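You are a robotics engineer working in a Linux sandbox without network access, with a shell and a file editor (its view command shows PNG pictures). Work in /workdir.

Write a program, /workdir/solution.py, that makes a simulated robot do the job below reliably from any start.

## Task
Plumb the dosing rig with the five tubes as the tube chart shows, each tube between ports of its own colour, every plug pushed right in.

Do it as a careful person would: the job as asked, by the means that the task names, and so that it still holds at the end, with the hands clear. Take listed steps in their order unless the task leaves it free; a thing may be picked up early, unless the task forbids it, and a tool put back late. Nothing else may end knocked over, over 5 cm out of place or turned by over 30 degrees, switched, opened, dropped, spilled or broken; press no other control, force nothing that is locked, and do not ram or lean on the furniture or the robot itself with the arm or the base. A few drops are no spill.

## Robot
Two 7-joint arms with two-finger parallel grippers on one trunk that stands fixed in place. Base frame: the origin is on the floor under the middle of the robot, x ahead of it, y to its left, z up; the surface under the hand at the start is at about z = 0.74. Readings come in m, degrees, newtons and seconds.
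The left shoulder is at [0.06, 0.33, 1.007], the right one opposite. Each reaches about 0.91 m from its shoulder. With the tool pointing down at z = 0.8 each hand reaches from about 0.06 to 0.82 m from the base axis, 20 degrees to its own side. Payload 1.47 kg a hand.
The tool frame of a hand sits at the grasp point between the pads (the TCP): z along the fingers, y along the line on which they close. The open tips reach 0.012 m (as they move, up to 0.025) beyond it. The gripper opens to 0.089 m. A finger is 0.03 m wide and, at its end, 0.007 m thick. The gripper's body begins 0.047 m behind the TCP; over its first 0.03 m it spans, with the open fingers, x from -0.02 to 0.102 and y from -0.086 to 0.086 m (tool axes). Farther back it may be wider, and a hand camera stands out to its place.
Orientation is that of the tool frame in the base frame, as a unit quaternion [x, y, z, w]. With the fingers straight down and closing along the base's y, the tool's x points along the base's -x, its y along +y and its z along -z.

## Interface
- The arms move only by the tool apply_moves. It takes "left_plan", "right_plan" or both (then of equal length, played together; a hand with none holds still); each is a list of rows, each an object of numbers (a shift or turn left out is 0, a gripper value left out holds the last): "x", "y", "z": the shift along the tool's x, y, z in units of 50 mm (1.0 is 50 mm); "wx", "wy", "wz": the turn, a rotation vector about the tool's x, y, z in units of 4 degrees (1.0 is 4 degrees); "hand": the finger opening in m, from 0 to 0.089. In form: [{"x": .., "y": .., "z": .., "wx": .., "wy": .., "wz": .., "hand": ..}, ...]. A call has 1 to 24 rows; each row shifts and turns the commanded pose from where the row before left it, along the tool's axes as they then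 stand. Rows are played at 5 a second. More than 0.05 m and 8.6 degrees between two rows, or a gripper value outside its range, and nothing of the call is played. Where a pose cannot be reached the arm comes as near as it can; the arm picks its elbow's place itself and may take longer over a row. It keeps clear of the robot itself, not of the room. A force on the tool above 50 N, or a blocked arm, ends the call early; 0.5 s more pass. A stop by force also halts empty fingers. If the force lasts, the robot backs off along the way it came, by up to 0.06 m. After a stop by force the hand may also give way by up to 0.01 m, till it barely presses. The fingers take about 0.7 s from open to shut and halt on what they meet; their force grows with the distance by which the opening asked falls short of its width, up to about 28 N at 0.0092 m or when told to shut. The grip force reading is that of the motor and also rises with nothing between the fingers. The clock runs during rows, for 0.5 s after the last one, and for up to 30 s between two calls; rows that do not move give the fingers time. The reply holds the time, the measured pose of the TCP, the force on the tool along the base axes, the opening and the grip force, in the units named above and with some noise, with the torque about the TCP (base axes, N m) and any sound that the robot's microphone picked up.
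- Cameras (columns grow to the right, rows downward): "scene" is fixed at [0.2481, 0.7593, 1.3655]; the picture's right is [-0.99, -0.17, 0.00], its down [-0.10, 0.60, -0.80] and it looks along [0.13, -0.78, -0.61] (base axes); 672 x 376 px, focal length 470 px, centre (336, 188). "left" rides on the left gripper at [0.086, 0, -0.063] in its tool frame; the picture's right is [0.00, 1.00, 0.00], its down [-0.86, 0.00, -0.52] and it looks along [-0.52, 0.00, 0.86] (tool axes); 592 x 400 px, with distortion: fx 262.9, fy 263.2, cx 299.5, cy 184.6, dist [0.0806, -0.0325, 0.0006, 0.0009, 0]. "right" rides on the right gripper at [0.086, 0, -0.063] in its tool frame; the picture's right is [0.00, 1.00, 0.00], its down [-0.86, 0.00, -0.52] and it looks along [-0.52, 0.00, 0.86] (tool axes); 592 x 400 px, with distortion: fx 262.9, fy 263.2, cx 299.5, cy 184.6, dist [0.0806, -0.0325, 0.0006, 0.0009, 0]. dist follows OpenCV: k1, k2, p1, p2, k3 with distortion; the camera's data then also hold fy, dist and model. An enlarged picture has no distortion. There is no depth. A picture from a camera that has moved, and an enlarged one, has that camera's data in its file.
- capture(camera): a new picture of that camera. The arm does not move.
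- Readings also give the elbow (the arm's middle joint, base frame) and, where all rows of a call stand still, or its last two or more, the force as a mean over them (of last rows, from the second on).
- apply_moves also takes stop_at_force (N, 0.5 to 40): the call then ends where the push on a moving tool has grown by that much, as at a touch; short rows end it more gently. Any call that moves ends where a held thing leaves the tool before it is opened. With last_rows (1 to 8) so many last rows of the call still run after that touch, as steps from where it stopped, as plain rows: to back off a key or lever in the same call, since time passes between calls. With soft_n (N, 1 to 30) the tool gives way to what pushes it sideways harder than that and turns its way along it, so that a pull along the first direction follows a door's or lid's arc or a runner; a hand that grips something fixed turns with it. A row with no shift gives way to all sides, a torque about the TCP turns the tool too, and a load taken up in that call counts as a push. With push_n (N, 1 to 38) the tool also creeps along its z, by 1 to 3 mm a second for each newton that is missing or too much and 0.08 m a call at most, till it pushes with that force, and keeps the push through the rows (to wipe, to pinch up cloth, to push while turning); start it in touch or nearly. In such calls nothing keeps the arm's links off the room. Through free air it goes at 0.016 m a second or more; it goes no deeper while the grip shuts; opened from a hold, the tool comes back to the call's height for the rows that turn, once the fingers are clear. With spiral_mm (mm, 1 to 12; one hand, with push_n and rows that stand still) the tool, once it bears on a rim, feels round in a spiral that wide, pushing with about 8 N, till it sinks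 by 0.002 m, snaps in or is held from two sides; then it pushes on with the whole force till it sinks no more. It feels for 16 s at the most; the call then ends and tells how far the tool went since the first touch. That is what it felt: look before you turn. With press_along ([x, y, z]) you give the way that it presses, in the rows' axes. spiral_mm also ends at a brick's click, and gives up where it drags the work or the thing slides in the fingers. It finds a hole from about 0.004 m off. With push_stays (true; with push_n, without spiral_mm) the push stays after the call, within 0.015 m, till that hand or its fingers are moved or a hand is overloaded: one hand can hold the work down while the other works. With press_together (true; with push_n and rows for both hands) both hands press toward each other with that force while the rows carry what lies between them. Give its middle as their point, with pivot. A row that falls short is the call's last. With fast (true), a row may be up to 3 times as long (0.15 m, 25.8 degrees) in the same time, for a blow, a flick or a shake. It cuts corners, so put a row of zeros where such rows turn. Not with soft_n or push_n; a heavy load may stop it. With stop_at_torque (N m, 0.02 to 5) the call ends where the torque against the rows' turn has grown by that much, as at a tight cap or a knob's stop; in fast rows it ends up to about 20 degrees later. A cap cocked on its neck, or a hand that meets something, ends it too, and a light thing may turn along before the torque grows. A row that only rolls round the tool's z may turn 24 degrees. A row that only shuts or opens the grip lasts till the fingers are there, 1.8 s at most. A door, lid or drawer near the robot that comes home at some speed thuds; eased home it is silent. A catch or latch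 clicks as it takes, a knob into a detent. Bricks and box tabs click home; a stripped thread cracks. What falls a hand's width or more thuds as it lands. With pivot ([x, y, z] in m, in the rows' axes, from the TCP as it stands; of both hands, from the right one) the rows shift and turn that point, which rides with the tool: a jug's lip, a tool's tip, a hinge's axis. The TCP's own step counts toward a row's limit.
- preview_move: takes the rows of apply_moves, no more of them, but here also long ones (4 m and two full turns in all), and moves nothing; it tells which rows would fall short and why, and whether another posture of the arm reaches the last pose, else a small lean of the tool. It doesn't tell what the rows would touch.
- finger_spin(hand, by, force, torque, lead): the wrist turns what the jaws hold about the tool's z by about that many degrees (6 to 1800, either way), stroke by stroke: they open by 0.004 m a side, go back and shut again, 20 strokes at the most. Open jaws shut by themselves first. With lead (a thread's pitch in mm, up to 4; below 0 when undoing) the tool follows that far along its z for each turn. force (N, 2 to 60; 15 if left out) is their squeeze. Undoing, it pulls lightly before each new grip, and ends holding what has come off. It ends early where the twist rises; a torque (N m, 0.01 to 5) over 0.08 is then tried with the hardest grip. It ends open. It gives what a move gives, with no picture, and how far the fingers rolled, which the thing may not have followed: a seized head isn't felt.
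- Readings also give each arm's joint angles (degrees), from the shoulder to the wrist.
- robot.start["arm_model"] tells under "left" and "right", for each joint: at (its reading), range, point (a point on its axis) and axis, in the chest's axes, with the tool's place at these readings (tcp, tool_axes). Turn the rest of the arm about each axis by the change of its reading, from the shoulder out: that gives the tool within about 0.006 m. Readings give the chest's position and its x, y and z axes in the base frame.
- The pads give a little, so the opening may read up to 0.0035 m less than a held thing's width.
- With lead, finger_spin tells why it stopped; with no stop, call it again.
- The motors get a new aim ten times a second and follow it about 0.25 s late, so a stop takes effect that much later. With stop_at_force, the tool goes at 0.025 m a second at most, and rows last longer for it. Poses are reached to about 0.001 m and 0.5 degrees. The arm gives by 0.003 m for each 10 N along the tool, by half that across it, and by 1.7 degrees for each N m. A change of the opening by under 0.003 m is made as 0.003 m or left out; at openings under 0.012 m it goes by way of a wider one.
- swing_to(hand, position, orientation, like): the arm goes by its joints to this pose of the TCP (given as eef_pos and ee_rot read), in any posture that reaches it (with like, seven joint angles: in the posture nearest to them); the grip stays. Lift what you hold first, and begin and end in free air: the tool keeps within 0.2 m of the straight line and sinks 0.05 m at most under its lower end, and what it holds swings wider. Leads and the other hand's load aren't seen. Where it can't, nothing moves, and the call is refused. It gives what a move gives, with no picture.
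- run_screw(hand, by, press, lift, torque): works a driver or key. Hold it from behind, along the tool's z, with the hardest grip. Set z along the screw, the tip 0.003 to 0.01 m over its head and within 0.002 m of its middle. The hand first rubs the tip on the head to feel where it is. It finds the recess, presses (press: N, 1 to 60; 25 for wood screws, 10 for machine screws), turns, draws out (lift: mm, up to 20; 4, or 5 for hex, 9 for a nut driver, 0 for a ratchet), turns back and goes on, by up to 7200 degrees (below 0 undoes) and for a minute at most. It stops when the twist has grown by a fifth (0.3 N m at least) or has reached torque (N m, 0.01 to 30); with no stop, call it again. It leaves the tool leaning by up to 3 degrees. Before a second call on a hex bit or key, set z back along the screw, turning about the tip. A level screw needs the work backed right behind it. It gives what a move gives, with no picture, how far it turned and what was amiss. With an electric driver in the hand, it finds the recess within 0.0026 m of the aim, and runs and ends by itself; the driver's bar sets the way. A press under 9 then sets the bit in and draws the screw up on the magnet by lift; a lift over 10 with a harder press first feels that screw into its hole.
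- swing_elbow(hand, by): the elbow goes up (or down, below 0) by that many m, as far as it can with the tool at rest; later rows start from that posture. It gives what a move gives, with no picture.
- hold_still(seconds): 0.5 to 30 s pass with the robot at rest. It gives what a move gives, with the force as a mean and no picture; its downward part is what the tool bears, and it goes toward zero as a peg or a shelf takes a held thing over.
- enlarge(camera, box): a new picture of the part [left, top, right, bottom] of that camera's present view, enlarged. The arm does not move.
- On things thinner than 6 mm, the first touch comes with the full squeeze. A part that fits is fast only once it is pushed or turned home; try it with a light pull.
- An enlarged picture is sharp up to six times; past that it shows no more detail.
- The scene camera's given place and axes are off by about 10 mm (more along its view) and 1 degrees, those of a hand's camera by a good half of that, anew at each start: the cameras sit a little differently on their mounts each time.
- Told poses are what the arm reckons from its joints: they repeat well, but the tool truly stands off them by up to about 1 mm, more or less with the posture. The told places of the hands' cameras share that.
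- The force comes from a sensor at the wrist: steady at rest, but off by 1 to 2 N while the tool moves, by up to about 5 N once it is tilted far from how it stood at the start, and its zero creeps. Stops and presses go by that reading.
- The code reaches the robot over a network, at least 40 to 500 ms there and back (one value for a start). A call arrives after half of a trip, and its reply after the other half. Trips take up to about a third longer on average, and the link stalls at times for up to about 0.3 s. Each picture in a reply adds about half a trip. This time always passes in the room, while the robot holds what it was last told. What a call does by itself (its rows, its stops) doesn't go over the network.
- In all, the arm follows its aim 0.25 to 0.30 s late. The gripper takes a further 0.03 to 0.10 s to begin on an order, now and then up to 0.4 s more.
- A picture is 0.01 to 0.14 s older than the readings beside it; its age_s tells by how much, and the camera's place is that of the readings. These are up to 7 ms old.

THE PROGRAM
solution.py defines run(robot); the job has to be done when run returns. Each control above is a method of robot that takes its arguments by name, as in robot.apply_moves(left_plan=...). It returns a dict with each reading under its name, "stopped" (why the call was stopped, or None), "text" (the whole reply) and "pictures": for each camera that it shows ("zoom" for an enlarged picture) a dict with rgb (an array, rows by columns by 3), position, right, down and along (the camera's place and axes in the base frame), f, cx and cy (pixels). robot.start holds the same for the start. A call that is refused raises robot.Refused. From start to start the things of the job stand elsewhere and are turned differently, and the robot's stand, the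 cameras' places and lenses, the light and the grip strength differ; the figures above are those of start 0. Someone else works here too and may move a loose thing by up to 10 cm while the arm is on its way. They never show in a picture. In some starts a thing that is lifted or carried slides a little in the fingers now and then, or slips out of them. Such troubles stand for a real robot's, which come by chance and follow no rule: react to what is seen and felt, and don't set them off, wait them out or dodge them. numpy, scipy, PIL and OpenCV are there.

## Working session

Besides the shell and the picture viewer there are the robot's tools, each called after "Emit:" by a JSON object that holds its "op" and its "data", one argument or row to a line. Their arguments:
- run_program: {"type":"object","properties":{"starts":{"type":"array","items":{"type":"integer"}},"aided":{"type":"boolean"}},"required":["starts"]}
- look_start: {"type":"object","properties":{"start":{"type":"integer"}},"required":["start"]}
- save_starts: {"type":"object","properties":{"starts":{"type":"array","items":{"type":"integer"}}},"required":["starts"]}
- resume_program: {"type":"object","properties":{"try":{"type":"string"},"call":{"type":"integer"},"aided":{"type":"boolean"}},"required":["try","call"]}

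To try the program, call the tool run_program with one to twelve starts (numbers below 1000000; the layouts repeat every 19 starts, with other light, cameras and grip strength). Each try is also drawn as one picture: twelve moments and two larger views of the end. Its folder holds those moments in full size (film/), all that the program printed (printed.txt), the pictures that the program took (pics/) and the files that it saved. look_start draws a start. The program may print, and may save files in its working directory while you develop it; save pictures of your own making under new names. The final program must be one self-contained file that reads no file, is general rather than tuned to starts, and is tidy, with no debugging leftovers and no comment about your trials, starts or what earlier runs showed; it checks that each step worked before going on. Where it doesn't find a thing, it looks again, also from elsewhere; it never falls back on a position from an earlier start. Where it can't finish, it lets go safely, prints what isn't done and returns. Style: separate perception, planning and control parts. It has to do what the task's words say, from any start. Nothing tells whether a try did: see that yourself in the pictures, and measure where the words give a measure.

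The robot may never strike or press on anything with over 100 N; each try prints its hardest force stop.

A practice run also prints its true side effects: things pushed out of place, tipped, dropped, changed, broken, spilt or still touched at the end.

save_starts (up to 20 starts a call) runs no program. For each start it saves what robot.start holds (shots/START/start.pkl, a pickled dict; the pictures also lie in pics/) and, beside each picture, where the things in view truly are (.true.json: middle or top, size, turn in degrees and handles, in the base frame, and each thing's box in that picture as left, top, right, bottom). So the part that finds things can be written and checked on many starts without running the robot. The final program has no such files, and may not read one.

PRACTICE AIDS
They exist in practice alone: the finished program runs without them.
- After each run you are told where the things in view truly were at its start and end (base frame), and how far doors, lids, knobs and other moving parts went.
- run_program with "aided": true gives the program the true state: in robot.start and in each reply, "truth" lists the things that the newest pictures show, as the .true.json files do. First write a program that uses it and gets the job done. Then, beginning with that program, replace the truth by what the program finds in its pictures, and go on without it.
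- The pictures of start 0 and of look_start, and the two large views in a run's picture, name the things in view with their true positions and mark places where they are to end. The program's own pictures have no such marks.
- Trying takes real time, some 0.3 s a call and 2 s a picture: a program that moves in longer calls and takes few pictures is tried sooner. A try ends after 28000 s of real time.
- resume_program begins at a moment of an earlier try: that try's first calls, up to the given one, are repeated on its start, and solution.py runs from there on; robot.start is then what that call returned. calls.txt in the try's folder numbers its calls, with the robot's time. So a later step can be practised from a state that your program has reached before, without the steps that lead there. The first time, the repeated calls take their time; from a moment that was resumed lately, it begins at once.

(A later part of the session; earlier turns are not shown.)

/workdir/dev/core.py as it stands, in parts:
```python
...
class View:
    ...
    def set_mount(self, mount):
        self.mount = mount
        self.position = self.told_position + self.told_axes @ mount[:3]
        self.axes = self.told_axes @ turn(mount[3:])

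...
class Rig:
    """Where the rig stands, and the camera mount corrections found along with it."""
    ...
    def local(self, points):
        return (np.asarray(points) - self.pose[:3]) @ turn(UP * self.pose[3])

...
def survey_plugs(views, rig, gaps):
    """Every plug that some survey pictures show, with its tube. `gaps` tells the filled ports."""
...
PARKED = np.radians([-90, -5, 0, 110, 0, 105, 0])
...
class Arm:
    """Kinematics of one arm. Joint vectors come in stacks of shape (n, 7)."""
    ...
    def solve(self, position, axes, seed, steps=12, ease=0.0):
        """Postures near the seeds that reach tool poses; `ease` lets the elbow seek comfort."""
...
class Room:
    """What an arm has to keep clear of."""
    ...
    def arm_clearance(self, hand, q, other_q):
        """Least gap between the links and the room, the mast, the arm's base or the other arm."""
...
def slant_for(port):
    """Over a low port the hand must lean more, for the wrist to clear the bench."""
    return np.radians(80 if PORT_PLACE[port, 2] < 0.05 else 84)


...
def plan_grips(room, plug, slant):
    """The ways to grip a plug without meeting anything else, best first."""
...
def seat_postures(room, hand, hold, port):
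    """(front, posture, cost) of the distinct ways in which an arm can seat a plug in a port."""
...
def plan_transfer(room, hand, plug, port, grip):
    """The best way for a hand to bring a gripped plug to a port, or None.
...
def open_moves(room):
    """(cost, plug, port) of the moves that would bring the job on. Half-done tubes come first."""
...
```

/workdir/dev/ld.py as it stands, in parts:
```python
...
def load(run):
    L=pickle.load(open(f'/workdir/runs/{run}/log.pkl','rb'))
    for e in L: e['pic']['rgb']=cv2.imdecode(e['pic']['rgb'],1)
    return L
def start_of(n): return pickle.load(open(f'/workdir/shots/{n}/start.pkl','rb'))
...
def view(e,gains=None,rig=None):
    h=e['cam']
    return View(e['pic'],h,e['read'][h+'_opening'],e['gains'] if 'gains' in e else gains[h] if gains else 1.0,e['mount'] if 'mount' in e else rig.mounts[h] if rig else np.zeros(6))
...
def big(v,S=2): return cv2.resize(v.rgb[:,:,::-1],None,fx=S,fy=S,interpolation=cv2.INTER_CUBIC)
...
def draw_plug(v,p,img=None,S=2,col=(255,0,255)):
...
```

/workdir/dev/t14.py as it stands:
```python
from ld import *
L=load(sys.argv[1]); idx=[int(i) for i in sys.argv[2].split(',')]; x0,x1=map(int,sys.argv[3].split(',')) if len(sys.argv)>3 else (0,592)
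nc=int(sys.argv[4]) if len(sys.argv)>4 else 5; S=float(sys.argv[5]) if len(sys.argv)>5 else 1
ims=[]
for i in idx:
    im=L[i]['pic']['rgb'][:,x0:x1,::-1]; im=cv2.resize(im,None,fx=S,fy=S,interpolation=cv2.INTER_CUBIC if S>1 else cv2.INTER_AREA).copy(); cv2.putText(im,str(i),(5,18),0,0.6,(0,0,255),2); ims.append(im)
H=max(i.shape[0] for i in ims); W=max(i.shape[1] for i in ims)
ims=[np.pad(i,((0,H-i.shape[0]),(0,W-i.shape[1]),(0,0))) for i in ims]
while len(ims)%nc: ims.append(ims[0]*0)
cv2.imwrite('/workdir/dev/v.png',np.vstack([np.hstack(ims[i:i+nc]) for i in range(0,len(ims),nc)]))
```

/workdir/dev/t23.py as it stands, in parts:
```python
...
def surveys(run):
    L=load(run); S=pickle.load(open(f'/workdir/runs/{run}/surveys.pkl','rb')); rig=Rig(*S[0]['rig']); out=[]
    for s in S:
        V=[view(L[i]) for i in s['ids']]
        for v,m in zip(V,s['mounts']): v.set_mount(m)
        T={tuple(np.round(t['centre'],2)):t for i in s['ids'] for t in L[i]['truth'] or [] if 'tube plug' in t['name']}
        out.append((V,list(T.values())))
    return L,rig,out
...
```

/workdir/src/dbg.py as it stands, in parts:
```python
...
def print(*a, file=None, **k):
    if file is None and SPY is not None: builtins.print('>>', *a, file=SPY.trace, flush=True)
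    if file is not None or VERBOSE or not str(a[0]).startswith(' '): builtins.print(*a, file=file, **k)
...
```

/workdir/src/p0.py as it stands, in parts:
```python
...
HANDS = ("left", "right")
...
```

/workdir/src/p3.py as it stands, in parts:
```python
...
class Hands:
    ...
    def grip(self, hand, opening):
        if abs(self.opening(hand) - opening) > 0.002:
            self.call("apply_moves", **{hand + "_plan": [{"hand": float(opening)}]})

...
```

Emit:
{"op": "run_program", "data": {
  "starts": [0,1,3,5,7,9,10,14],
  "aided": true
}}

```text
start 0: the program ran to its end; ended at 801 s after 423 calls; force stops 0; side effects: none; picture: runs/023_start0/film.png
truly, at the start (base frame, m): green tube middle [0.272, 0.068, 0.744]; green tube plug middle [0.291, 0.224, 0.747], turned -7.0 degrees; green tube plug middle [0.25, -0.087, 0.748], turned -175.0 degrees; blue tube middle [0.26, -0.07, 0.743]; blue tube plug middle [0.254, 0.087, 0.747], turned 173.0 degrees; blue tube plug middle [0.268, -0.227, 0.747], turned 22.0 degrees; green tube middle [0.332, 0.103, 0.743]; green tube plug middle [0.334, 0.26, 0.747], turned 178.0 degrees; green tube plug middle [0.331, -0.054, 0.747], turned 1.0 degrees; blue tube middle [0.339, -0.037, 0.743]; blue tube plug middle [0.346, 0.12, 0.747], turned 173.0 degrees; blue tube plug middle [0.333, -0.194, 0.747], turned 4.0 degrees; yellow tube middle [0.391, 0.171, 0.743]; yellow tube plug middle [0.382, 0.328, 0.747], turned 177.0 degrees; yellow tube plug middle [0.401, 0.014, 0.747], turned 8.0 degrees; purple carpet specimen middle [0.36, 0.525, 0.745], turned -92.0 degrees
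truly, at the end (base frame, m): green tube middle [0.482, 0.227, 0.89]; green tube plug middle [0.48, 0.305, 0.816], turned -41.0 degrees; green tube plug middle [0.477, 0.158, 0.806], turned 139.0 degrees; blue tube middle [0.485, -0.028, 0.881]; blue tube plug middle [0.478, 0.032, 0.806], turned -11.0 degrees; blue tube plug middle [0.492, -0.065, 0.79], turned 97.0 degrees; green tube middle [0.488, 0.028, 0.882]; green tube plug middle [0.478, 0.074, 0.806], turned 108.0 degrees; green tube plug middle [0.492, -0.025, 0.79], turned -171.0 degrees; blue tube middle [0.486, 0.174, 0.894]; blue tube plug middle [0.48, 0.23, 0.816], turned 4.0 degrees; blue tube plug middle [0.478, 0.116, 0.806], turned -128.0 degrees; yellow tube middle [0.391, 0.171, 0.743]; yellow tube plug middle [0.382, 0.328, 0.747], turned 177.0 degrees; yellow tube plug middle [0.401, 0.014, 0.747], turned 8.0 degrees; pressure bar middle [0.28, -0.595, 0.754], turned -88.0 degrees
setback: the plug slipped out of the fingers
gaps {0: -0.7, 1: -0.4, 2: -1.0, 3: -0.1, 4: -1.0, 5: -0.2, 6: -0.6, 7: 0.1}
calls 420 wall 912 cpu 65

start 1: the program ran to its end; ended at 546 s after 305 calls; force stops 0; side effects: none; picture: runs/023_start1/film.png
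truly, at the start (base frame, m): green tube middle [0.297, -0.027, 0.743]; green tube plug middle [0.314, 0.13, 0.748], turned 168.0 degrees; green tube plug middle [0.28, -0.183, 0.748], turned -2.0 degrees; blue tube middle [0.391, -0.12, 0.745]; blue tube plug middle [0.316, 0.017, 0.747], turned 26.0 degrees; blue tube plug middle [0.459, -0.261, 0.748], turned -156.0 degrees; green tube middle [0.366, 0.033, 0.745]; green tube plug middle [0.39, 0.188, 0.747], turned -9.0 degrees; green tube plug middle [0.334, -0.121, 0.748], turned -175.0 degrees; blue tube middle [0.379, -0.194, 0.743]; blue tube plug middle [0.424, -0.044, 0.747], turned 160.0 degrees; blue tube plug middle [0.35, -0.349, 0.747], turned -8.0 degrees; yellow tube middle [0.361, -0.081, 0.749]; yellow tube plug middle [0.423, 0.063, 0.747], turned 157.0 degrees; yellow tube plug middle [0.315, -0.231, 0.747], turned -17.0 degrees; red carpet specimen middle [0.405, -0.58, 0.757], turned -88.0 degrees
truly, at the end (base frame, m): green tube middle [0.297, -0.027, 0.743]; green tube plug middle [0.314, 0.13, 0.748], turned 165.0 degrees; green tube plug middle [0.28, -0.183, 0.748], turned 0.0 degrees; blue tube middle [0.338, -0.153, 0.743]; blue tube plug middle [0.328, 0.004, 0.748], turned 160.0 degrees; blue tube plug middle [0.349, -0.309, 0.748], turned 158.0 degrees; green tube middle [0.534, -0.134, 0.882]; green tube plug middle [0.528, -0.076, 0.806], turned -45.0 degrees; green tube plug middle [0.542, -0.175, 0.79], turned 126.0 degrees; blue tube middle [0.533, 0.014, 0.894]; blue tube plug middle [0.53, 0.08, 0.816], turned -40.0 degrees; blue tube plug middle [0.528, -0.034, 0.806], turned 173.0 degrees; yellow tube middle [0.532, -0.278, 0.889]; yellow tube plug middle [0.542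, -0.254, 0.79], turned 110.0 degrees; yellow tube plug middle [0.534, -0.345, 0.83], turned -155.0 degrees; pressure bar middle [0.33, -0.745, 0.754], turned -88.0 degrees
gaps {1: -0.4, 3: 0.2, 4: -0.4, 6: -0.5, 8: -0.4, 9: 0.0}
calls 305 wall 656 cpu 53

start 3: the program ran to its end; ended at 771 s after 440 calls; force stops 0; side effects: none; picture: runs/023_start3/film.png
truly, at the start (base frame, m): green tube middle [0.387, 0.109, 0.743]; green tube plug middle [0.379, 0.266, 0.747], turned -177.0 degrees; green tube plug middle [0.397, -0.048, 0.747], turned 4.0 degrees; blue tube middle [0.415, -0.008, 0.743]; blue tube plug middle [0.433, 0.148, 0.747], turned 169.0 degrees; blue tube plug middle [0.398, -0.164, 0.747], turned 0.0 degrees; green tube middle [0.469, 0.178, 0.743]; green tube plug middle [0.49, 0.334, 0.747], turned 172.0 degrees; green tube plug middle [0.451, 0.022, 0.747], turned -6.0 degrees; blue tube middle [0.522, -0.156, 0.743]; blue tube plug middle [0.516, 0.0, 0.747], turned 179.0 degrees; blue tube plug middle [0.528, -0.313, 0.747], turned 8.0 degrees; yellow tube middle [0.551, 0.155, 0.743]; yellow tube plug middle [0.552, 0.312, 0.747], turned 173.0 degrees; yellow tube plug middle [0.549, -0.002, 0.747], turned 4.0 degrees; purple carpet specimen middle [0.51, 0.475, 0.745], turned -92.0 degrees
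truly, at the end (base frame, m): green tube middle [0.641, -0.02, 0.882]; green tube plug middle [0.628, 0.024, 0.806], turned 67.0 degrees; green tube plug middle [0.642, -0.075, 0.79], turned -159.0 degrees; blue tube middle [0.64, 0.129, 0.893]; blue tube plug middle [0.63, 0.181, 0.816], turned 57.0 degrees; blue tube plug middle [0.628, 0.066, 0.807], turned -151.0 degrees; green tube middle [0.634, 0.178, 0.891]; green tube plug middle [0.63, 0.255, 0.816], turned -37.0 degrees; green tube plug middle [0.628, 0.108, 0.806], turned 157.0 degrees; blue tube middle [0.642, -0.079, 0.881]; blue tube plug middle [0.628, -0.018, 0.806], turned -14.0 degrees; blue tube plug middle [0.642, -0.115, 0.79], turned 134.0 degrees; yellow tube middle [0.551, 0.155, 0.743]; yellow tube plug middle [0.552, 0.312, 0.747], turned 175.0 degrees; yellow tube plug middle [0.549, -0.002, 0.747], turned 3.0 degrees
setback: the fingers did not close squarely on the blue plug
gaps {0: -0.3, 1: -0.2, 2: 0.4, 3: -0.3, 4: -0.2, 5: -0.3, 6: -0.6, 7: -0.4}
calls 440 wall 854 cpu 59

start 5: the program ran to its end; ended at 698 s after 407 calls; force stops 0; side effects: none; picture: runs/023_start5/film.png
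truly, at the start (base frame, m): green tube middle [0.381, 0.109, 0.743]; green tube plug middle [0.374, 0.266, 0.747], turned -178.0 degrees; green tube plug middle [0.389, -0.047, 0.747], turned 3.0 degrees; blue tube middle [0.438, 0.012, 0.743]; blue tube plug middle [0.443, 0.169, 0.747], turned 175.0 degrees; blue tube plug middle [0.434, -0.145, 0.747], turned 3.0 degrees; green tube middle [0.485, 0.149, 0.743]; green tube plug middle [0.498, 0.305, 0.747], turned 175.0 degrees; green tube plug middle [0.474, -0.008, 0.747], turned -4.0 degrees; blue tube middle [0.528, -0.02, 0.743]; blue tube plug middle [0.521, 0.137, 0.747], turned 179.0 degrees; blue tube plug middle [0.536, -0.177, 0.747], turned 7.0 degrees; yellow tube middle [0.549, 0.047, 0.743]; yellow tube plug middle [0.538, 0.203, 0.747], turned 177.0 degrees; yellow tube plug middle [0.56, -0.11, 0.747], turned 8.0 degrees; purple carpet specimen middle [0.51, 0.475, 0.745], turned -92.0 degrees
truly, at the end (base frame, m): green tube middle [0.643, -0.032, 0.882]; green tube plug middle [0.628, 0.024, 0.806], turned -23.0 degrees; green tube plug middle [0.642, -0.075, 0.79], turned 150.0 degrees; blue tube middle [0.631, 0.112, 0.893]; blue tube plug middle [0.63, 0.18, 0.816], turned -14.0 degrees; blue tube plug middle [0.628, 0.066, 0.806], turned 77.0 degrees; green tube middle [0.632, 0.179, 0.891]; green tube plug middle [0.63, 0.255, 0.816], turned -42.0 degrees; green tube plug middle [0.627, 0.108, 0.806], turned -170.0 degrees; blue tube middle [0.645, -0.06, 0.881]; blue tube plug middle [0.628, -0.018, 0.806], turned 122.0 degrees; blue tube plug middle [0.642, -0.115, 0.79], turned -163.0 degrees; yellow tube middle [0.549, 0.047, 0.743]; yellow tube plug middle [0.538, 0.203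, 0.747], turned 177.0 degrees; yellow tube plug middle [0.56, -0.11, 0.747], turned 8.0 degrees
gaps {0: -0.4, 1: -0.0, 2: -0.3, 3: 0.1, 4: -0.6, 5: -0.6, 6: -0.1, 7: -0.3}
calls 407 wall 821 cpu 61

start 7: the program ran to its end; ended at 802 s after 397 calls; force stops 0; side effects: none; picture: runs/023_start7/film.png
truly, at the start (base frame, m): green tube middle [0.347, 0.147, 0.743]; green tube plug middle [0.351, 0.304, 0.747], turned 178.0 degrees; green tube plug middle [0.344, -0.01, 0.747], turned -1.0 degrees; blue tube middle [0.318, -0.096, 0.743]; blue tube plug middle [0.315, 0.061, 0.747], turned 176.0 degrees; blue tube plug middle [0.322, -0.253, 0.747], turned 8.0 degrees; green tube middle [0.392, -0.045, 0.743]; green tube plug middle [0.371, 0.111, 0.747], turned -173.0 degrees; green tube plug middle [0.415, -0.2, 0.747], turned 9.0 degrees; blue tube middle [0.448, -0.116, 0.743]; blue tube plug middle [0.443, 0.041, 0.747], turned 178.0 degrees; blue tube plug middle [0.454, -0.273, 0.747], turned 7.0 degrees; yellow tube middle [0.512, 0.127, 0.743]; yellow tube plug middle [0.527, 0.283, 0.747], turned 168.0 degrees; yellow tube plug middle [0.497, -0.029, 0.747], turned -1.0 degrees; purple carpet specimen middle [0.46, 0.425, 0.745], turned -92.0 degrees
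truly, at the end (base frame, m): green tube middle [0.587, 0.127, 0.89]; green tube plug middle [0.58, 0.205, 0.816], turned -25.0 degrees; green tube plug middle [0.578, 0.058, 0.806], turned 152.0 degrees; blue tube middle [0.585, 0.075, 0.894]; blue tube plug middle [0.58, 0.13, 0.816], turned 45.0 degrees; blue tube plug middle [0.578, 0.016, 0.806], turned -143.0 degrees; green tube middle [0.585, -0.071, 0.882]; green tube plug middle [0.578, -0.026, 0.806], turned 64.0 degrees; green tube plug middle [0.592, -0.125, 0.79], turned -159.0 degrees; blue tube middle [0.594, -0.128, 0.881]; blue tube plug middle [0.578, -0.068, 0.806], turned -38.0 degrees; blue tube plug middle [0.592, -0.165, 0.79], turned 140.0 degrees; yellow tube middle [0.512, 0.133, 0.743]; yellow tube plug middle [0.529, 0.289, 0.748], turned 165.0 degrees; yellow tube plug middle [0.494, -0.023, 0.748], turned 1.0 degrees; pressure bar middle [0.38, -0.695, 0.754], turned -88.0 degrees
gaps {0: 0.2, 1: -0.3, 2: 0.4, 3: 0.4, 4: -0.1, 5: -0.2, 6: -0.2, 7: -0.2}
calls 396 wall 896 cpu 55

start 9: the program ran to its end; ended at 860 s after 517 calls; force stops 0; side effects: none; picture: runs/023_start9/film.png
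truly, at the start (base frame, m): green tube middle [0.414, 0.028, 0.744]; green tube plug middle [0.39, 0.183, 0.747], turned -176.0 degrees; green tube plug middle [0.461, -0.121, 0.747], turned 20.0 degrees; blue tube middle [0.422, -0.078, 0.744]; blue tube plug middle [0.453, 0.071, 0.752], turned 66.0 degrees; blue tube plug middle [0.447, -0.23, 0.747], turned -162.0 degrees; green tube middle [0.452, 0.12, 0.743]; green tube plug middle [0.429, 0.275, 0.747], turned 179.0 degrees; green tube plug middle [0.476, -0.035, 0.747], turned 18.0 degrees; blue tube middle [0.497, -0.045, 0.743]; blue tube plug middle [0.501, 0.112, 0.747], turned 174.0 degrees; blue tube plug middle [0.495, -0.202, 0.747], turned 5.0 degrees; yellow tube middle [0.551, 0.143, 0.743]; yellow tube plug middle [0.56, 0.3, 0.747], turned 170.0 degrees; yellow tube plug middle [0.542, -0.014, 0.747], turned 1.0 degrees
truly, at the end (base frame, m): green tube middle [0.634, 0.236, 0.89]; green tube plug middle [0.63, 0.305, 0.816], turned 14.0 degrees; green tube plug middle [0.628, 0.158, 0.806], turned -105.0 degrees; blue tube middle [0.631, 0.174, 0.895]; blue tube plug middle [0.63, 0.23, 0.816], turned 34.0 degrees; blue tube plug middle [0.628, 0.116, 0.806], turned -140.0 degrees; green tube middle [0.636, 0.018, 0.882]; green tube plug middle [0.628, 0.074, 0.806], turned -16.0 degrees; green tube plug middle [0.641, -0.025, 0.79], turned 129.0 degrees; blue tube middle [0.638, -0.029, 0.881]; blue tube plug middle [0.628, 0.032, 0.806], turned -24.0 degrees; blue tube plug middle [0.642, -0.065, 0.79], turned 127.0 degrees; yellow tube middle [0.635, -0.127, 0.888]; yellow tube plug middle [0.641, -0.105, 0.79], turned 102.0 degrees; yellow tube plug middle [0.634, -0.195, 0.83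], turned -165.0 degrees
inspect []
gaps {0: 0.1, 1: 0.0, 2: 0.5, 3: 0.1, 4: -0.0, 5: 0.2, 6: -0.4, 7: 0.1, 8: -0.5, 9: 0.3}
calls 517 wall 988 cpu 59

start 10: the program ran to its end; ended at 680 s after 410 calls; force stops 0; side effects: none; picture: runs/023_start10/film.png
truly, at the start (base frame, m): green tube middle [0.324, 0.116, 0.743]; green tube plug middle [0.314, 0.272, 0.747], turned -176.0 degrees; green tube plug middle [0.337, -0.041, 0.747], turned 5.0 degrees; blue tube middle [0.374, -0.032, 0.743]; blue tube plug middle [0.382, 0.124, 0.747], turned 172.0 degrees; blue tube plug middle [0.366, -0.189, 0.747], turned 3.0 degrees; green tube middle [0.403, 0.158, 0.743]; green tube plug middle [0.407, 0.315, 0.747], turned 178.0 degrees; green tube plug middle [0.402, 0.002, 0.747], turned 0.0 degrees; blue tube middle [0.452, 0.023, 0.743]; blue tube plug middle [0.435, 0.179, 0.747], turned -178.0 degrees; blue tube plug middle [0.47, -0.133, 0.747], turned 12.0 degrees; yellow tube middle [0.494, 0.186, 0.743]; yellow tube plug middle [0.517, 0.341, 0.747], turned 164.0 degrees; yellow tube plug middle [0.471, 0.031, 0.747], turned -4.0 degrees; red carpet specimen middle [0.455, -0.43, 0.757], turned -88.0 degrees
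truly, at the end (base frame, m): green tube middle [0.581, 0.227, 0.891]; green tube plug middle [0.58, 0.305, 0.816], turned -58.0 degrees; green tube plug middle [0.578, 0.158, 0.806], turned -170.0 degrees; blue tube middle [0.591, -0.028, 0.881]; blue tube plug middle [0.578, 0.032, 0.806], turned -15.0 degrees; blue tube plug middle [0.592, -0.065, 0.791], turned 123.0 degrees; green tube middle [0.597, 0.018, 0.881]; green tube plug middle [0.578, 0.074, 0.806], turned -14.0 degrees; green tube plug middle [0.592, -0.025, 0.79], turned -142.0 degrees; blue tube middle [0.585, 0.174, 0.895]; blue tube plug middle [0.58, 0.23, 0.816], turned 2.0 degrees; blue tube plug middle [0.578, 0.116, 0.806], turned -130.0 degrees; yellow tube middle [0.491, 0.188, 0.743]; yellow tube plug middle [0.517, 0.342, 0.748], turned 165.0 degrees; yellow tube plug middle [0.496, 0.033, 0.748], turned 9.0 degrees; hold-down frame middle [0.363, 0.54, 0.744], turned -89.0 degrees
gaps {0: -0.1, 1: -0.4, 2: -0.5, 3: 0.2, 4: -0.6, 5: -0.3, 6: -0.1, 7: 0.3}
calls 410 wall 819 cpu 57

start 14: the program ran to its end; ended at 367 s after 215 calls; force stops 0; side effects: do blue tube1 b on the floor; picture: runs/023_start14/film.png
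truly, at the start (base frame, m): green tube middle [0.282, 0.049, 0.743]; green tube plug middle [0.297, 0.205, 0.747], turned 174.0 degrees; green tube plug middle [0.27, -0.108, 0.747], turned -4.0 degrees; blue tube middle [0.272, -0.07, 0.75]; blue tube plug middle [0.33, 0.072, 0.747], turned -35.0 degrees; blue tube plug middle [0.265, -0.224, 0.747], turned -170.0 degrees; green tube middle [0.377, 0.099, 0.743]; green tube plug middle [0.397, 0.255, 0.747], turned 172.0 degrees; green tube plug middle [0.359, -0.057, 0.747], turned -6.0 degrees; blue tube middle [0.282, 0.004, 0.747]; blue tube plug middle [0.336, 0.15, 0.748], turned -21.0 degrees; blue tube plug middle [0.202, -0.12, 0.717], turned -142.0 degrees; yellow tube middle [0.446, 0.084, 0.743]; yellow tube plug middle [0.44, 0.241, 0.747], turned 175.0 degrees; yellow tube plug middle [0.453, -0.073, 0.747], turned 6.0 degrees; purple carpet specimen middle [0.41, 0.425, 0.745], turned -92.0 degrees
truly, at the end (base frame, m): green tube middle [0.282, 0.049, 0.743]; green tube plug middle [0.296, 0.205, 0.747], turned 172.0 degrees; green tube plug middle [0.269, -0.107, 0.748], turned -1.0 degrees; green tube middle [0.377, 0.099, 0.743]; green tube plug middle [0.396, 0.255, 0.748], turned 172.0 degrees; green tube plug middle [0.362, -0.057, 0.748], turned -5.0 degrees; blue tube middle [0.53, 0.062, 0.893]; blue tube plug middle [0.53, 0.13, 0.816], turned -14.0 degrees; blue tube plug middle [0.528, 0.016, 0.806], turned 113.0 degrees; yellow tube middle [0.54, -0.229, 0.89]; yellow tube plug middle [0.542, -0.205, 0.79], turned -26.0 degrees; yellow tube plug middle [0.534, -0.295, 0.83], turned -130.0 degrees; pressure bar middle [0.33, -0.695, 0.754], turned -88.0 degrees; hold-down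 frame middle [0.313, 0.44, 0.744], turned -89.0 degrees; blue ring weight middle [0.4, 0.585, 0.751], turned -90.0 degrees
gaps {1: -0.5, 3: -0.2, 8: -0.6, 9: -0.1}
calls 214 wall 671 cpu 37
```

```bash
cd /workdir/dev; cat > sm.py <<'E'
import sys,re
# summary of a run's transfers
for run in sys.argv[1:]:
    print('==',run); out=''
    for l in open(f'/workdir/runs/{run}/trace.txt'):
        if l.startswith('TRANSFER'): out+='\n'+l[9:].strip()
        elif l.startswith('SURVEY'):
            m=re.search(r' n (\d+)',l)
            if m.group(1)!='10': out+=' [n=%s]'%m.group(1)
        elif l.startswith('>>') and 'gap' not in l and 'calls' not in l: out+=' | '+l[3:].strip()
        elif 'REFUSED' in l: out+=' REF'
        elif 'push_n' in l: out+=' sp'+re.search(r'\[-?[\d.e-]+, -?[\d.e-]+',l.split('spiral_mm')[1]).group(0) if re.search(r'\[-?[\d.e-]+, -?[\d.e-]+',l.split('spiral_mm')[1]) else ' sp?'
        elif 'snap' in l: out+=' snap'+re.search(r'F \[[^,]*,[^,]*, ([^\]]*)',prev).group(1)
        if ' F [' in l: prev=l
    print(out[1:])
E
python3 sm.py 023_start{0,1,3,7,14}
```

```text
== 023_start0
r b [-0.21 -0.32  0.01] dip -3 -> 7 cost 1.9 grip 0.5 sl 80 az -12 | setback: the plug slipped out of the fingers
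l b [-0.15 -0.29  0.01] dip -5 -> 3 cost 2.8 grip 0.3 sl 84 az -50 sp[-0.0004, -0.0003 snap17.1
r b [-0.12  0.17  0.02] dip 30 -> 1 cost 0.5 grip 0.0 sl 84 az -12 REF REF REF sp[-0.0006, 0.0001 snap12.2
r g [-0.15 -0.15  0.01] dip 0 -> 6 cost 1.2 grip 0.5 sl 80 az -12 sp[-0.0023, 0.0 snap23.5
r g [-0.12  0.06  0.02] dip 29 -> 4 cost 0.4 grip 0.0 sl 84 az 0 sp[-0.0009, -0.0007 snap23.6
l g [-0.19  0.13  0.01] dip -3 -> 0 cost 4.4 grip 0.3 sl 84 az 50 sp[0.0, 0.0002 snap19.7
r g [-0.11  0.04  0.02] dip 40 -> 2 cost 0.3 grip 0.0 sl 84 az 0 sp[-0.001, -0.0009 snap21.0
l b [-0.22 -0.01  0.01] dip -7 -> 5 cost 1.4 grip 0.3 sl 84 az 12 sp[-0.0001, -0.0004 snap15.4
l b [-0.12 -0.24  0.02] dip 37 -> 7 cost 0.5 grip 0.0 sl 80 az -12 sp[-0.0001, -0.0003 snap14.7
== 023_start1
r g [-0.14  0.24  0.01] dip -4 -> 4 cost 2.4 grip 0.3 sl 84 az 50 sp[-0.0008, 0.0003 snap16.5 [n=9]
r y [-0.23 -0.17  0.01] dip 0 -> 9 cost 4.6 grip 1.9 sl 84 az -50 sp[-0.0004, -0.0008 snap21.3
l y [-0.13 -0.14  0.02] dip 50 -> 8 cost 3.5 grip 2.4 sl 80 az 0 sp[-0.001, 0.0004 snap15.7
l g [-0.15 -0.2   0.02] dip 24 -> 6 cost 1.6 grip 1.2 sl 80 az -12 sp[-0.0008, 0.0002 snap11.8
r b [-0.11  0.01  0.01] dip -3 -> 1 cost 2.5 grip 0.3 sl 84 az 36 sp[-0.0009, 0.0001 snap17.6
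l b [-0.12 -0.02  0.02] dip 29 -> 3 cost 0.3 grip 0.0 sl 84 az 0 sp[0.0007, -0.0003 snap12.9
== 023_start3
l b [-0.23 -0.21  0.01] dip -2 -> 3 cost 2.0 grip 0.3 sl 84 az -36 sp[-0.0027, -0.0015 snap21.3
l b [-0.13  0.19  0.02] dip 39 -> 1 cost 1.3 grip 0.2 sl 84 az 36 sp[-0.0021, -0.0004 snap2.9
l g [-0.23 -0.09  0.01] dip 0 -> 6 cost 2.0 grip 0.4 sl 80 az -12 sp[-0.0001, -0.0008 snap18.9
l g [-0.11  0.07  0.02] dip 29 -> 4 cost 0.7 grip 0.0 sl 84 az 0 sp[-0.0003, -0.0003 snap30.6
l b [-0.1  -0.36  0.01] dip -10 -> 7 cost 2.2 grip 0.6 sl 80 az -12 | setback: the fingers did not close squarely on the blue plug
l g [-0.14  0.28  0.01] dip 0 -> 0 cost 2.7 grip 0.2 sl 84 az 36 sp[-0.0008, 0.0004 snap20.3
l g [-0.09  0.03  0.02] dip 44 -> 2 cost 0.7 grip 0.1 sl 84 az 0 sp[0.0002, -0.0002 snap15.4
r b [-0.11 -0.05  0.01] dip -4 -> 5 cost 3.1 grip 1.0 sl 84 az 12 sp[-0.0015, -0.0002 snap24.9
l b [-0.12 -0.25  0.02] dip 29 -> 7 cost 0.4 grip 0.0 sl 80 az -12 sp[-0.0005, -0.0002 snap18.2
== 023_start7
r g [-0.23  0.3   0.01] dip 0 -> 0 cost 1.4 grip 0.0 sl 84 az 12 sp[-0.0004, -0.0001 snap15.3
l g [-0.08  0.03  0.02] dip 33 -> 2 cost 4.9 grip 4.4 sl 84 az 0 sp[0.0, -0.0002 snap13.8
l b [-0.26 -0.24  0.01] dip -1 -> 3 cost 2.1 grip 0.3 sl 84 az -36 sp[-0.0006, 0.0 snap13.8
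l b [-0.08  0.22  0.02] dip 33 -> 1 cost 0.7 grip 0.0 sl 84 az -12 REF sp[-0.0001, 0.0
r b [-0.13  0.04  0.01] dip -3 -> 5 cost 2.2 grip 0.3 sl 84 az 36 sp[-0.0005, 0.0002 snap17.8
l b [-0.11 -0.25  0.02] dip 29 -> 7 cost 0.4 grip 0.0 sl 80 az 0 sp[-0.0015, 0.0005 snap18.7
l g [-0.16 -0.19  0.01] dip -2 -> 6 cost 2.9 grip 0.5 sl 80 az -12 sp[-0.0038, 0.0001 snap23.0
l g [-0.13  0.06  0.01] dip 27 -> 4 cost 0.6 grip 0.0 sl 84 az 0 sp[-0.0018, 0.0001 snap22.3
== 023_start14
REF
r b [-0.19  0.15  0.01] dip -2 -> 1 cost 2.3 grip 0.3 sl 84 az 24 sp[-0.001, -0.0003 snap25.8 [n=8]
l b [-0.15 -0.    0.02] dip 31 -> 3 cost 2.6 grip 2.2 sl 84 az 0 sp[-0.0002, -0.0006 snap20.0 [n=8]
r y [-0.08 -0.06  0.01] dip -3 -> 9 cost 2.9 grip 0.3 sl 84 az -50 sp[-0.0009, -0.0004 snap12.5 [n=8]
l y [-0.1  -0.13  0.02] dip 27 -> 8 cost 0.3 grip 0.1 sl 80 az 0 sp[-0.0007, 0.0 snap25.1 [n=8]
```

```bash
cd /workdir/dev; cat > st.py <<'E'
from ld import *
_c={}
def state(run,k=-1):
    if run not in _c: _c.clear(); _c[run]=load(run),pickle.load(open(f'/workdir/runs/{run}/surveys.pkl','rb'))
    L,S=_c[run]; s=S[k]; rig=Rig(*s['rig']); V=[view(L[i]) for i in s['ids']]
    for v,m in zip(V,s['mounts']): v.set_mount(m)
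    n=int(run.split('start')[1]); st=start_of(n if os.path.exists(f'/workdir/shots/{n}') else n%19)
    room=Room({h:Arm(st,h) for h in HANDS}); room.rig=rig; room.gaps=s['gaps']; room.show(survey_plugs(V,rig,room.gaps)); return room,V
def show(room,V,S=1.4):
    ims=[]
    for v in V[:4]:
        im=big(v,S)
        for p in room.plugs: draw_plug(v,p,im,S)
        ims.append(im)
    cv2.imwrite('/workdir/dev/v.png',np.vstack([np.hstack(ims[:2]),np.hstack(ims[2:])]))
def tell(room,T):
    if T is None: return None
    return '%s %s %s dip %d -> %d cost %.1f grip %.1f sl %d az %d'%(T.hand[0],T.plug.colour[0],room.rig.local(T.plug.centre).round(2),np.degrees(np.arcsin(-T.plug.axis[2])),T.port,T.cost,T.grip.cost,np.degrees(T.grip.slant).round(),np.degrees(np.arcsin(T.front[1])).round())
def why(room):
    for p in room.plugs:
        if p.port is None: print('  ',p.colour[:4],room.rig.local(p.centre).round(3),p.axis.round(2),'m%.2f'%p.match,'->',p.partner and p.partner.port,'%.2f'%getattr(p,'score',0))
    for cost,plug,port in open_moves(room):
        G=plan_grips(room,plug,slant_for(port))
        print('  move %.1f'%cost,plug.colour[0],room.rig.local(plug.centre).round(2),port,'grips',len(G),[(len(seat_postures(room,h,G[0].hold,port)),(lambda t:t and round(t.cost,1))(plan_transfer(room,h,plug,port,G[0]))) for h in HANDS] if G else '')
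if __name__=='__main__':
    for a in sys.argv[1:]:
        run,k=(a.split(':')+['-1'])[:2]; room,V=state(run,int(k)); print(a,room.rig.pose); why(room); show(room,V)
E
python3 st.py 023_start{0,3,5,7,10,14,1}
```

```text
023_start0 [0.4775 0.0954 0.74   0.0019]
   yell [-0.078 -0.078  0.008] [ 0.04 -1.    0.03] m0.65 -> None 0.56
   yell [-0.096  0.229  0.01 ] [-0.06  0.98  0.21] m0.61 -> None 0.56
  move 2.0 y [-0.08 -0.08  0.01] 8 grips 1 [(6, None), (11, None)]
  move 0.4 y [-0.08 -0.08  0.01] 9 grips 1 [(7, None), (24, None)]
  move 0.6 y [-0.1   0.23  0.01] 8 grips 1 [(6, None), (11, None)]
  move 2.1 y [-0.1   0.23  0.01] 9 grips 1 [(7, None), (24, None)]
023_start3 [0.6282 0.046  0.74   0.001 ]
   yell [-0.079 -0.044  0.008] [-0.01 -1.    0.03] m0.59 -> None 0.47
   yell [-0.076  0.265  0.008] [0.02 1.   0.07] m0.59 -> None 0.47
  move 2.0 y [-0.08 -0.04  0.01] 8 grips 1 [(6, None), (9, None)]
  move 0.5 y [-0.08 -0.04  0.01] 9 grips 1 [(9, None), (24, None)]
  move 0.5 y [-0.08  0.26  0.01] 8 grips 1 [(6, None), (9, None)]
  move 2.0 y [-0.08  0.26  0.01] 9 grips 1 [(9, None), (24, None)]
023_start5 [0.6281 0.0457 0.74   0.001 ]
   yell [-0.068 -0.152  0.008] [ 0.04 -1.    0.05] m0.59 -> None 0.48
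   yell [-0.09   0.155  0.008] [-0.07  0.99  0.08] m0.57 -> None 0.48
  move 2.0 y [-0.07 -0.15  0.01] 8 grips 1 [(6, None), (9, None)]
  move 0.4 y [-0.07 -0.15  0.01] 9 grips 1 [(9, None), (24, None)]
  move 0.6 y [-0.09  0.16  0.01] 8 grips 1 [(6, None), (9, None)]
  move 2.1 y [-0.09  0.16  0.01] 9 grips 1 [(9, None), (24, None)]
023_start7 [ 0.5788 -0.0045  0.74   -0.0018]
   yell [-0.084 -0.016  0.008] [-0.12 -0.99  0.03] m0.64 -> None 0.48
   yell [-0.049  0.291  0.008] [0.1  0.99 0.01] m0.45 -> None 0.48
  move 2.1 y [-0.08 -0.02  0.01] 8 grips 1 [(7, None), (13, None)]
  move 0.6 y [-0.08 -0.02  0.01] 9 grips 1 [(8, None), (24, None)]
  move 0.4 y [-0.05  0.29  0.01] 8 grips 1 [(7, None), (13, None)]
  move 2.0 y [-0.05  0.29  0.01] 9 grips 1 [(8, None), (24, None)]
023_start10 [0.5773 0.0947 0.74   0.0012]
   yell [-0.061  0.245  0.008] [0.24 0.97 0.05] m0.64 -> None 0.54
   yell [-0.082 -0.059  0.008] [ 0.13 -0.99  0.05] m0.62 -> None 0.54
  move 0.3 y [-0.06  0.24  0.01] 8 grips 0 
  move 1.9 y [-0.06  0.24  0.01] 9 grips 0 
  move 1.9 y [-0.08 -0.06  0.01] 8 grips 1 [(7, None), (10, None)]
  move 0.4 y [-0.08 -0.06  0.01] 9 grips 1 [(11, None), (24, None)]
023_start14 [ 0.5273 -0.0045  0.74    0.0048]
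   gree [-0.259 -0.099  0.008] [-0.09 -0.99  0.07] m0.71 -> None 0.51
   gree [-0.166 -0.049  0.008] [-0.11 -0.99  0.07] m0.66 -> None 0.50
   gree [-0.232  0.208  0.008] [0.11 0.99 0.07] m0.63 -> None 0.51
   gree [-0.132  0.257  0.009] [0.14 0.98 0.11] m0.61 -> None 0.50
  move 2.1 g [-0.26 -0.1   0.01] 0 grips 1 [(22, None), (8, None)]
  move 1.3 g [-0.26 -0.1   0.01] 2 grips 1 [(9, None), (10, None)]
  move 2.1 g [-0.26 -0.1   0.01] 4 grips 1 [(15, None), (16, None)]
  move 0.6 g [-0.26 -0.1   0.01] 6 grips 1 [(5, None), (11, None)]
  move 2.2 g [-0.17 -0.05  0.01] 0 grips 1 [(22, None), (8, None)]
  move 0.5 g [-0.17 -0.05  0.01] 2 grips 1 [(9, None), (10, None)]
  move 2.2 g [-0.17 -0.05  0.01] 4 grips 1 [(15, None), (16, None)]
  move 0.6 g [-0.17 -0.05  0.01] 6 grips 1 [(5, None), (11, None)]
  move 0.4 g [-0.23  0.21  0.01] 0 grips 1 [(22, None), (8, None)]
  move 2.9 g [-0.23  0.21  0.01] 2 grips 1 [(9, None), (10, None)]
  move 0.3 g [-0.23  0.21  0.01] 4 grips 1 [(15, None), (16, None)]
  move 1.9 g [-0.23  0.21  0.01] 6 grips 1 [(5, None), (11, None)]
  move 0.3 g [-0.13  0.26  0.01] 0 grips 1 [(22, None), (8, None)]
  move 2.0 g [-0.13  0.26  0.01] 2 grips 1 [(9, None), (10, None)]
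  move 0.3 g [-0.13  0.26  0.01] 4 grips 1 [(15, None), (16, None)]
  move 1.9 g [-0.13  0.26  0.01] 6 grips 1 [(5, None), (11, None)]
023_start1 [ 0.5278 -0.0553  0.74   -0.002 ]
   gree [-0.247 -0.125  0.01 ] [-0.1  -0.98  0.15] m0.58 -> None 0.19
   gree [-0.214  0.182  0.008] [0.12 0.99 0.08] m0.57 -> None 0.19
   blue [-0.2    0.056  0.008] [-0.1   0.99  0.01] m0.56 -> None 0.28
   blue [-0.179 -0.252  0.008] [ 0.07 -0.99  0.09] m0.52 -> None 0.28
  move 2.1 g [-0.25 -0.13  0.01] 0 grips 1 [(22, None), (10, None)]
  move 0.5 g [-0.25 -0.13  0.01] 2 grips 1 [(8, None), (9, None)]
  move 0.3 g [-0.21  0.18  0.01] 0 grips 1 [(22, None), (10, None)]
  move 2.0 g [-0.21  0.18  0.01] 2 grips 1 [(8, None), (9, None)]
  move 0.5 b [-0.2   0.06  0.01] 5 grips 1 [(8, None), (18, None)]
  move 2.1 b [-0.2   0.06  0.01] 7 grips 1 [(4, None), (11, None)]
  move 2.0 b [-0.18 -0.25  0.01] 5 grips 1 [(8, None), (18, None)]
  move 0.4 b [-0.18 -0.25  0.01] 7 grips 1 [(4, None), (11, None)]
```

```bash
cd /workdir/dev; cat > t25.py <<'E'
from st import *
import core
room,V=state(sys.argv[1])
def fb(room, hand, positions, axes, q):
    arm = room.arms[hand]; alive=np.arange(len(q)); s=''
    for step in reversed(range(positions.shape[1])):
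        if len(alive):
            found, reached = arm.solve(positions[alive, step], axes[alive, step], q, 7, 0.15)
            gap = room.arm_clearance(hand, found, PARKED); jump=np.abs(found - q).max(1) < 0.8
            good = reached & (gap > 0.004) & jump
            if (~good).any(): s+=' %d:r%d,g%d,j%d'%(step,(~reached).sum(),(reached&(gap<=0.004)).sum(),(reached&(gap>0.004)&~jump).sum())
            alive, q = alive[good], found[good]
    print('   ',hand,len(positions),s,'left',len(alive))
    return old(room,hand,positions,axes,q0[0])
old=core.follow_backward; q0=[None]
def w(room,hand,p,a,q): q0[0]=q; return fb(room,hand,p,a,q)
core.follow_backward=w
for cost,plug,port in open_moves(room)[:4]:
    G=plan_grips(room,plug,slant_for(port)); print(room.rig.local(plug.centre).round(2),port)
    for h in HANDS: plan_transfer(room,h,plug,port,G[0])
E
python3 t25.py 023_start14; python3 t25.py 023_start3
```

```text
[-0.26 -0.1   0.01] 0
    left 110  21:r5,g5,j0 20:r8,g2,j0 19:r14,g18,j1 18:r7,g5,j0 17:r9,g1,j1 16:r13,g3,j3 15:r3,g1,j0 14:r0,g1,j0 13:r0,g1,j0 12:r2,g0,j0 11:r7,g0,j0 left 0
    right 40  20:r5,g11,j0 19:r5,g10,j0 18:r3,g3,j0 17:r0,g2,j0 16:r0,g1,j0 left 0
[-0.26 -0.1   0.01] 2
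    left 45  20:r2,g0,j0 19:r6,g2,j0 18:r11,g2,j0 17:r8,g0,j0 16:r7,g0,j0 15:r3,g0,j0 14:r3,g0,j0 13:r1,g0,j0 left 0
    right 50  21:r25,g0,j0 20:r1,g3,j0 19:r4,g1,j0 18:r0,g1,j0 17:r1,g0,j3 15:r0,g0,j4 14:r0,g0,j2 13:r1,g0,j1 11:r3,g0,j0 left 0
[-0.26 -0.1   0.01] 4
    left 75  21:r10,g0,j0 20:r6,g5,j0 19:r6,g12,j0 18:r8,g2,j0 17:r3,g0,j3 16:r4,g0,j1 15:r0,g0,j4 14:r0,g0,j8 13:r0,g0,j1 12:r1,g0,j0 11:r1,g0,j0 left 0
    right 80  21:r10,g0,j0 20:r4,g2,j3 19:r7,g10,j0 18:r12,g2,j0 17:r5,g1,j0 16:r8,g0,j0 15:r8,g0,j0 14:r5,g0,j0 13:r1,g0,j0 12:r2,g0,j0 left 0
[-0.26 -0.1   0.01] 6
    left 25  20:r1,g3,j0 19:r8,g1,j0 18:r3,g3,j0 17:r1,g0,j0 16:r3,g0,j0 15:r1,g0,j0 14:r1,g0,j0 left 0
    right 55  21:r10,g0,j0 20:r7,g2,j0 19:r6,g3,j0 18:r4,g3,j0 17:r5,g2,j0 16:r2,g0,j4 15:r1,g0,j0 14:r0,g0,j1 13:r1,g0,j0 11:r4,g0,j0 left 0
[-0.08 -0.04  0.01] 8
    left 30  20:r2,g0,j0 19:r4,g6,j0 18:r1,g1,j0 17:r1,g0,j4 16:r0,g0,j1 15:r0,g0,j5 14:r2,g0,j3 left 0
    right 45  21:r10,g0,j0 20:r2,g0,j0 19:r6,g5,j0 18:r7,g1,j0 17:r3,g0,j0 16:r4,g0,j0 15:r4,g0,j0 14:r2,g0,j0 13:r1,g0,j0 left 0
[-0.08 -0.04  0.01] 9
    left 45  20:r14,g0,j2 19:r6,g6,j0 18:r8,g1,j0 17:r3,g0,j0 16:r1,g0,j0 15:r3,g0,j0 13:r1,g0,j0 left 0
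    right 120  21:r30,g0,j0 20:r7,g0,j0 19:r14,g12,j0 18:r13,g3,j0 17:r10,g0,j0 16:r3,g0,j2 15:r4,g1,j2 14:r2,g0,j2 13:r0,g0,j1 11:r5,g0,j0 8:r9,g0,j0 left 0
[-0.08  0.26  0.01] 8
    left 30  20:r2,g0,j0 19:r4,g6,j0 18:r1,g1,j0 17:r1,g0,j4 16:r0,g0,j1 15:r0,g0,j5 14:r2,g0,j3 left 0
    right 45  21:r10,g0,j0 20:r2,g0,j0 19:r6,g5,j0 18:r7,g1,j0 17:r3,g0,j0 16:r4,g0,j0 15:r4,g0,j0 14:r2,g0,j0 13:r1,g0,j0 left 0
[-0.08  0.26  0.01] 9
    left 45  20:r14,g0,j2 19:r6,g6,j0 18:r8,g1,j0 17:r3,g0,j0 16:r1,g0,j0 15:r2,g0,j0 14:r1,g0,j0 13:r1,g0,j0 left 0
    right 120  21:r30,g0,j0 20:r9,g0,j0 19:r15,g10,j0 18:r14,g3,j0 17:r10,g0,j0 16:r2,g0,j2 15:r4,g1,j1 14:r2,g0,j2 13:r0,g0,j1 11:r5,g0,j0 6:r8,g0,j0 5:r1,g0,j0 left 0
```

```bash
cd /workdir/dev; python3 st.py 023_start14:0 | head -12; cp v.png v1.png; python3 t14.py 023_start14 8,9,14,15,21,22 0,592 3 1; grep -n "SURVEY" ../runs/023_start14/trace.txt
```

```text
023_start14:0 [ 0.5273 -0.0045  0.74    0.0048]
   gree [-0.258 -0.099  0.008] [-0.08 -0.99  0.07] m0.72 -> None 0.47
   gree [-0.169 -0.049  0.01 ] [-0.12 -0.98  0.14] m0.64 -> None 0.49
   gree [-0.231  0.208  0.008] [0.1  0.99 0.04] m0.64 -> None 0.47
   gree [-0.132  0.257  0.008] [0.13 0.99 0.01] m0.62 -> None 0.49
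   blue [-0.263 -0.216  0.008] [ 0.15 -0.99  0.05] m0.70 -> None 0.51
   blue [-0.192  0.152  0.008] [0.26 0.96 0.05] m0.67 -> None 0.53
   blue [-0.2    0.074  0.009] [0.55 0.84 0.01] m0.66 -> None 0.51
   blue [-0.322 -0.117 -0.013] [-0.57 -0.72 -0.38] m0.51 -> None 0.53
   yell [-0.076 -0.065  0.009] [ 0.03 -1.    0.05] m0.65 -> None 0.54
   yell [-0.088  0.243  0.008] [-0.03  1.    0.01] m0.62 -> None 0.54
  move 6.2 g [-0.26 -0.1   0.01] 0 grips 1 [(24, None), (9, None)]
29:SURVEY 0 [4, 5, 10, 11] n 10 in []
103:SURVEY 1 [17, 18, 19, 20] n 8 in [1]
166:SURVEY 2 [26, 27, 28, 29] n 8 in [1, 3]
231:SURVEY 3 [35, 36, 37, 38] n 8 in [1, 3, 9]
297:SURVEY 4 [44, 45, 46, 47] n 8 in [1, 3, 8, 9]
```

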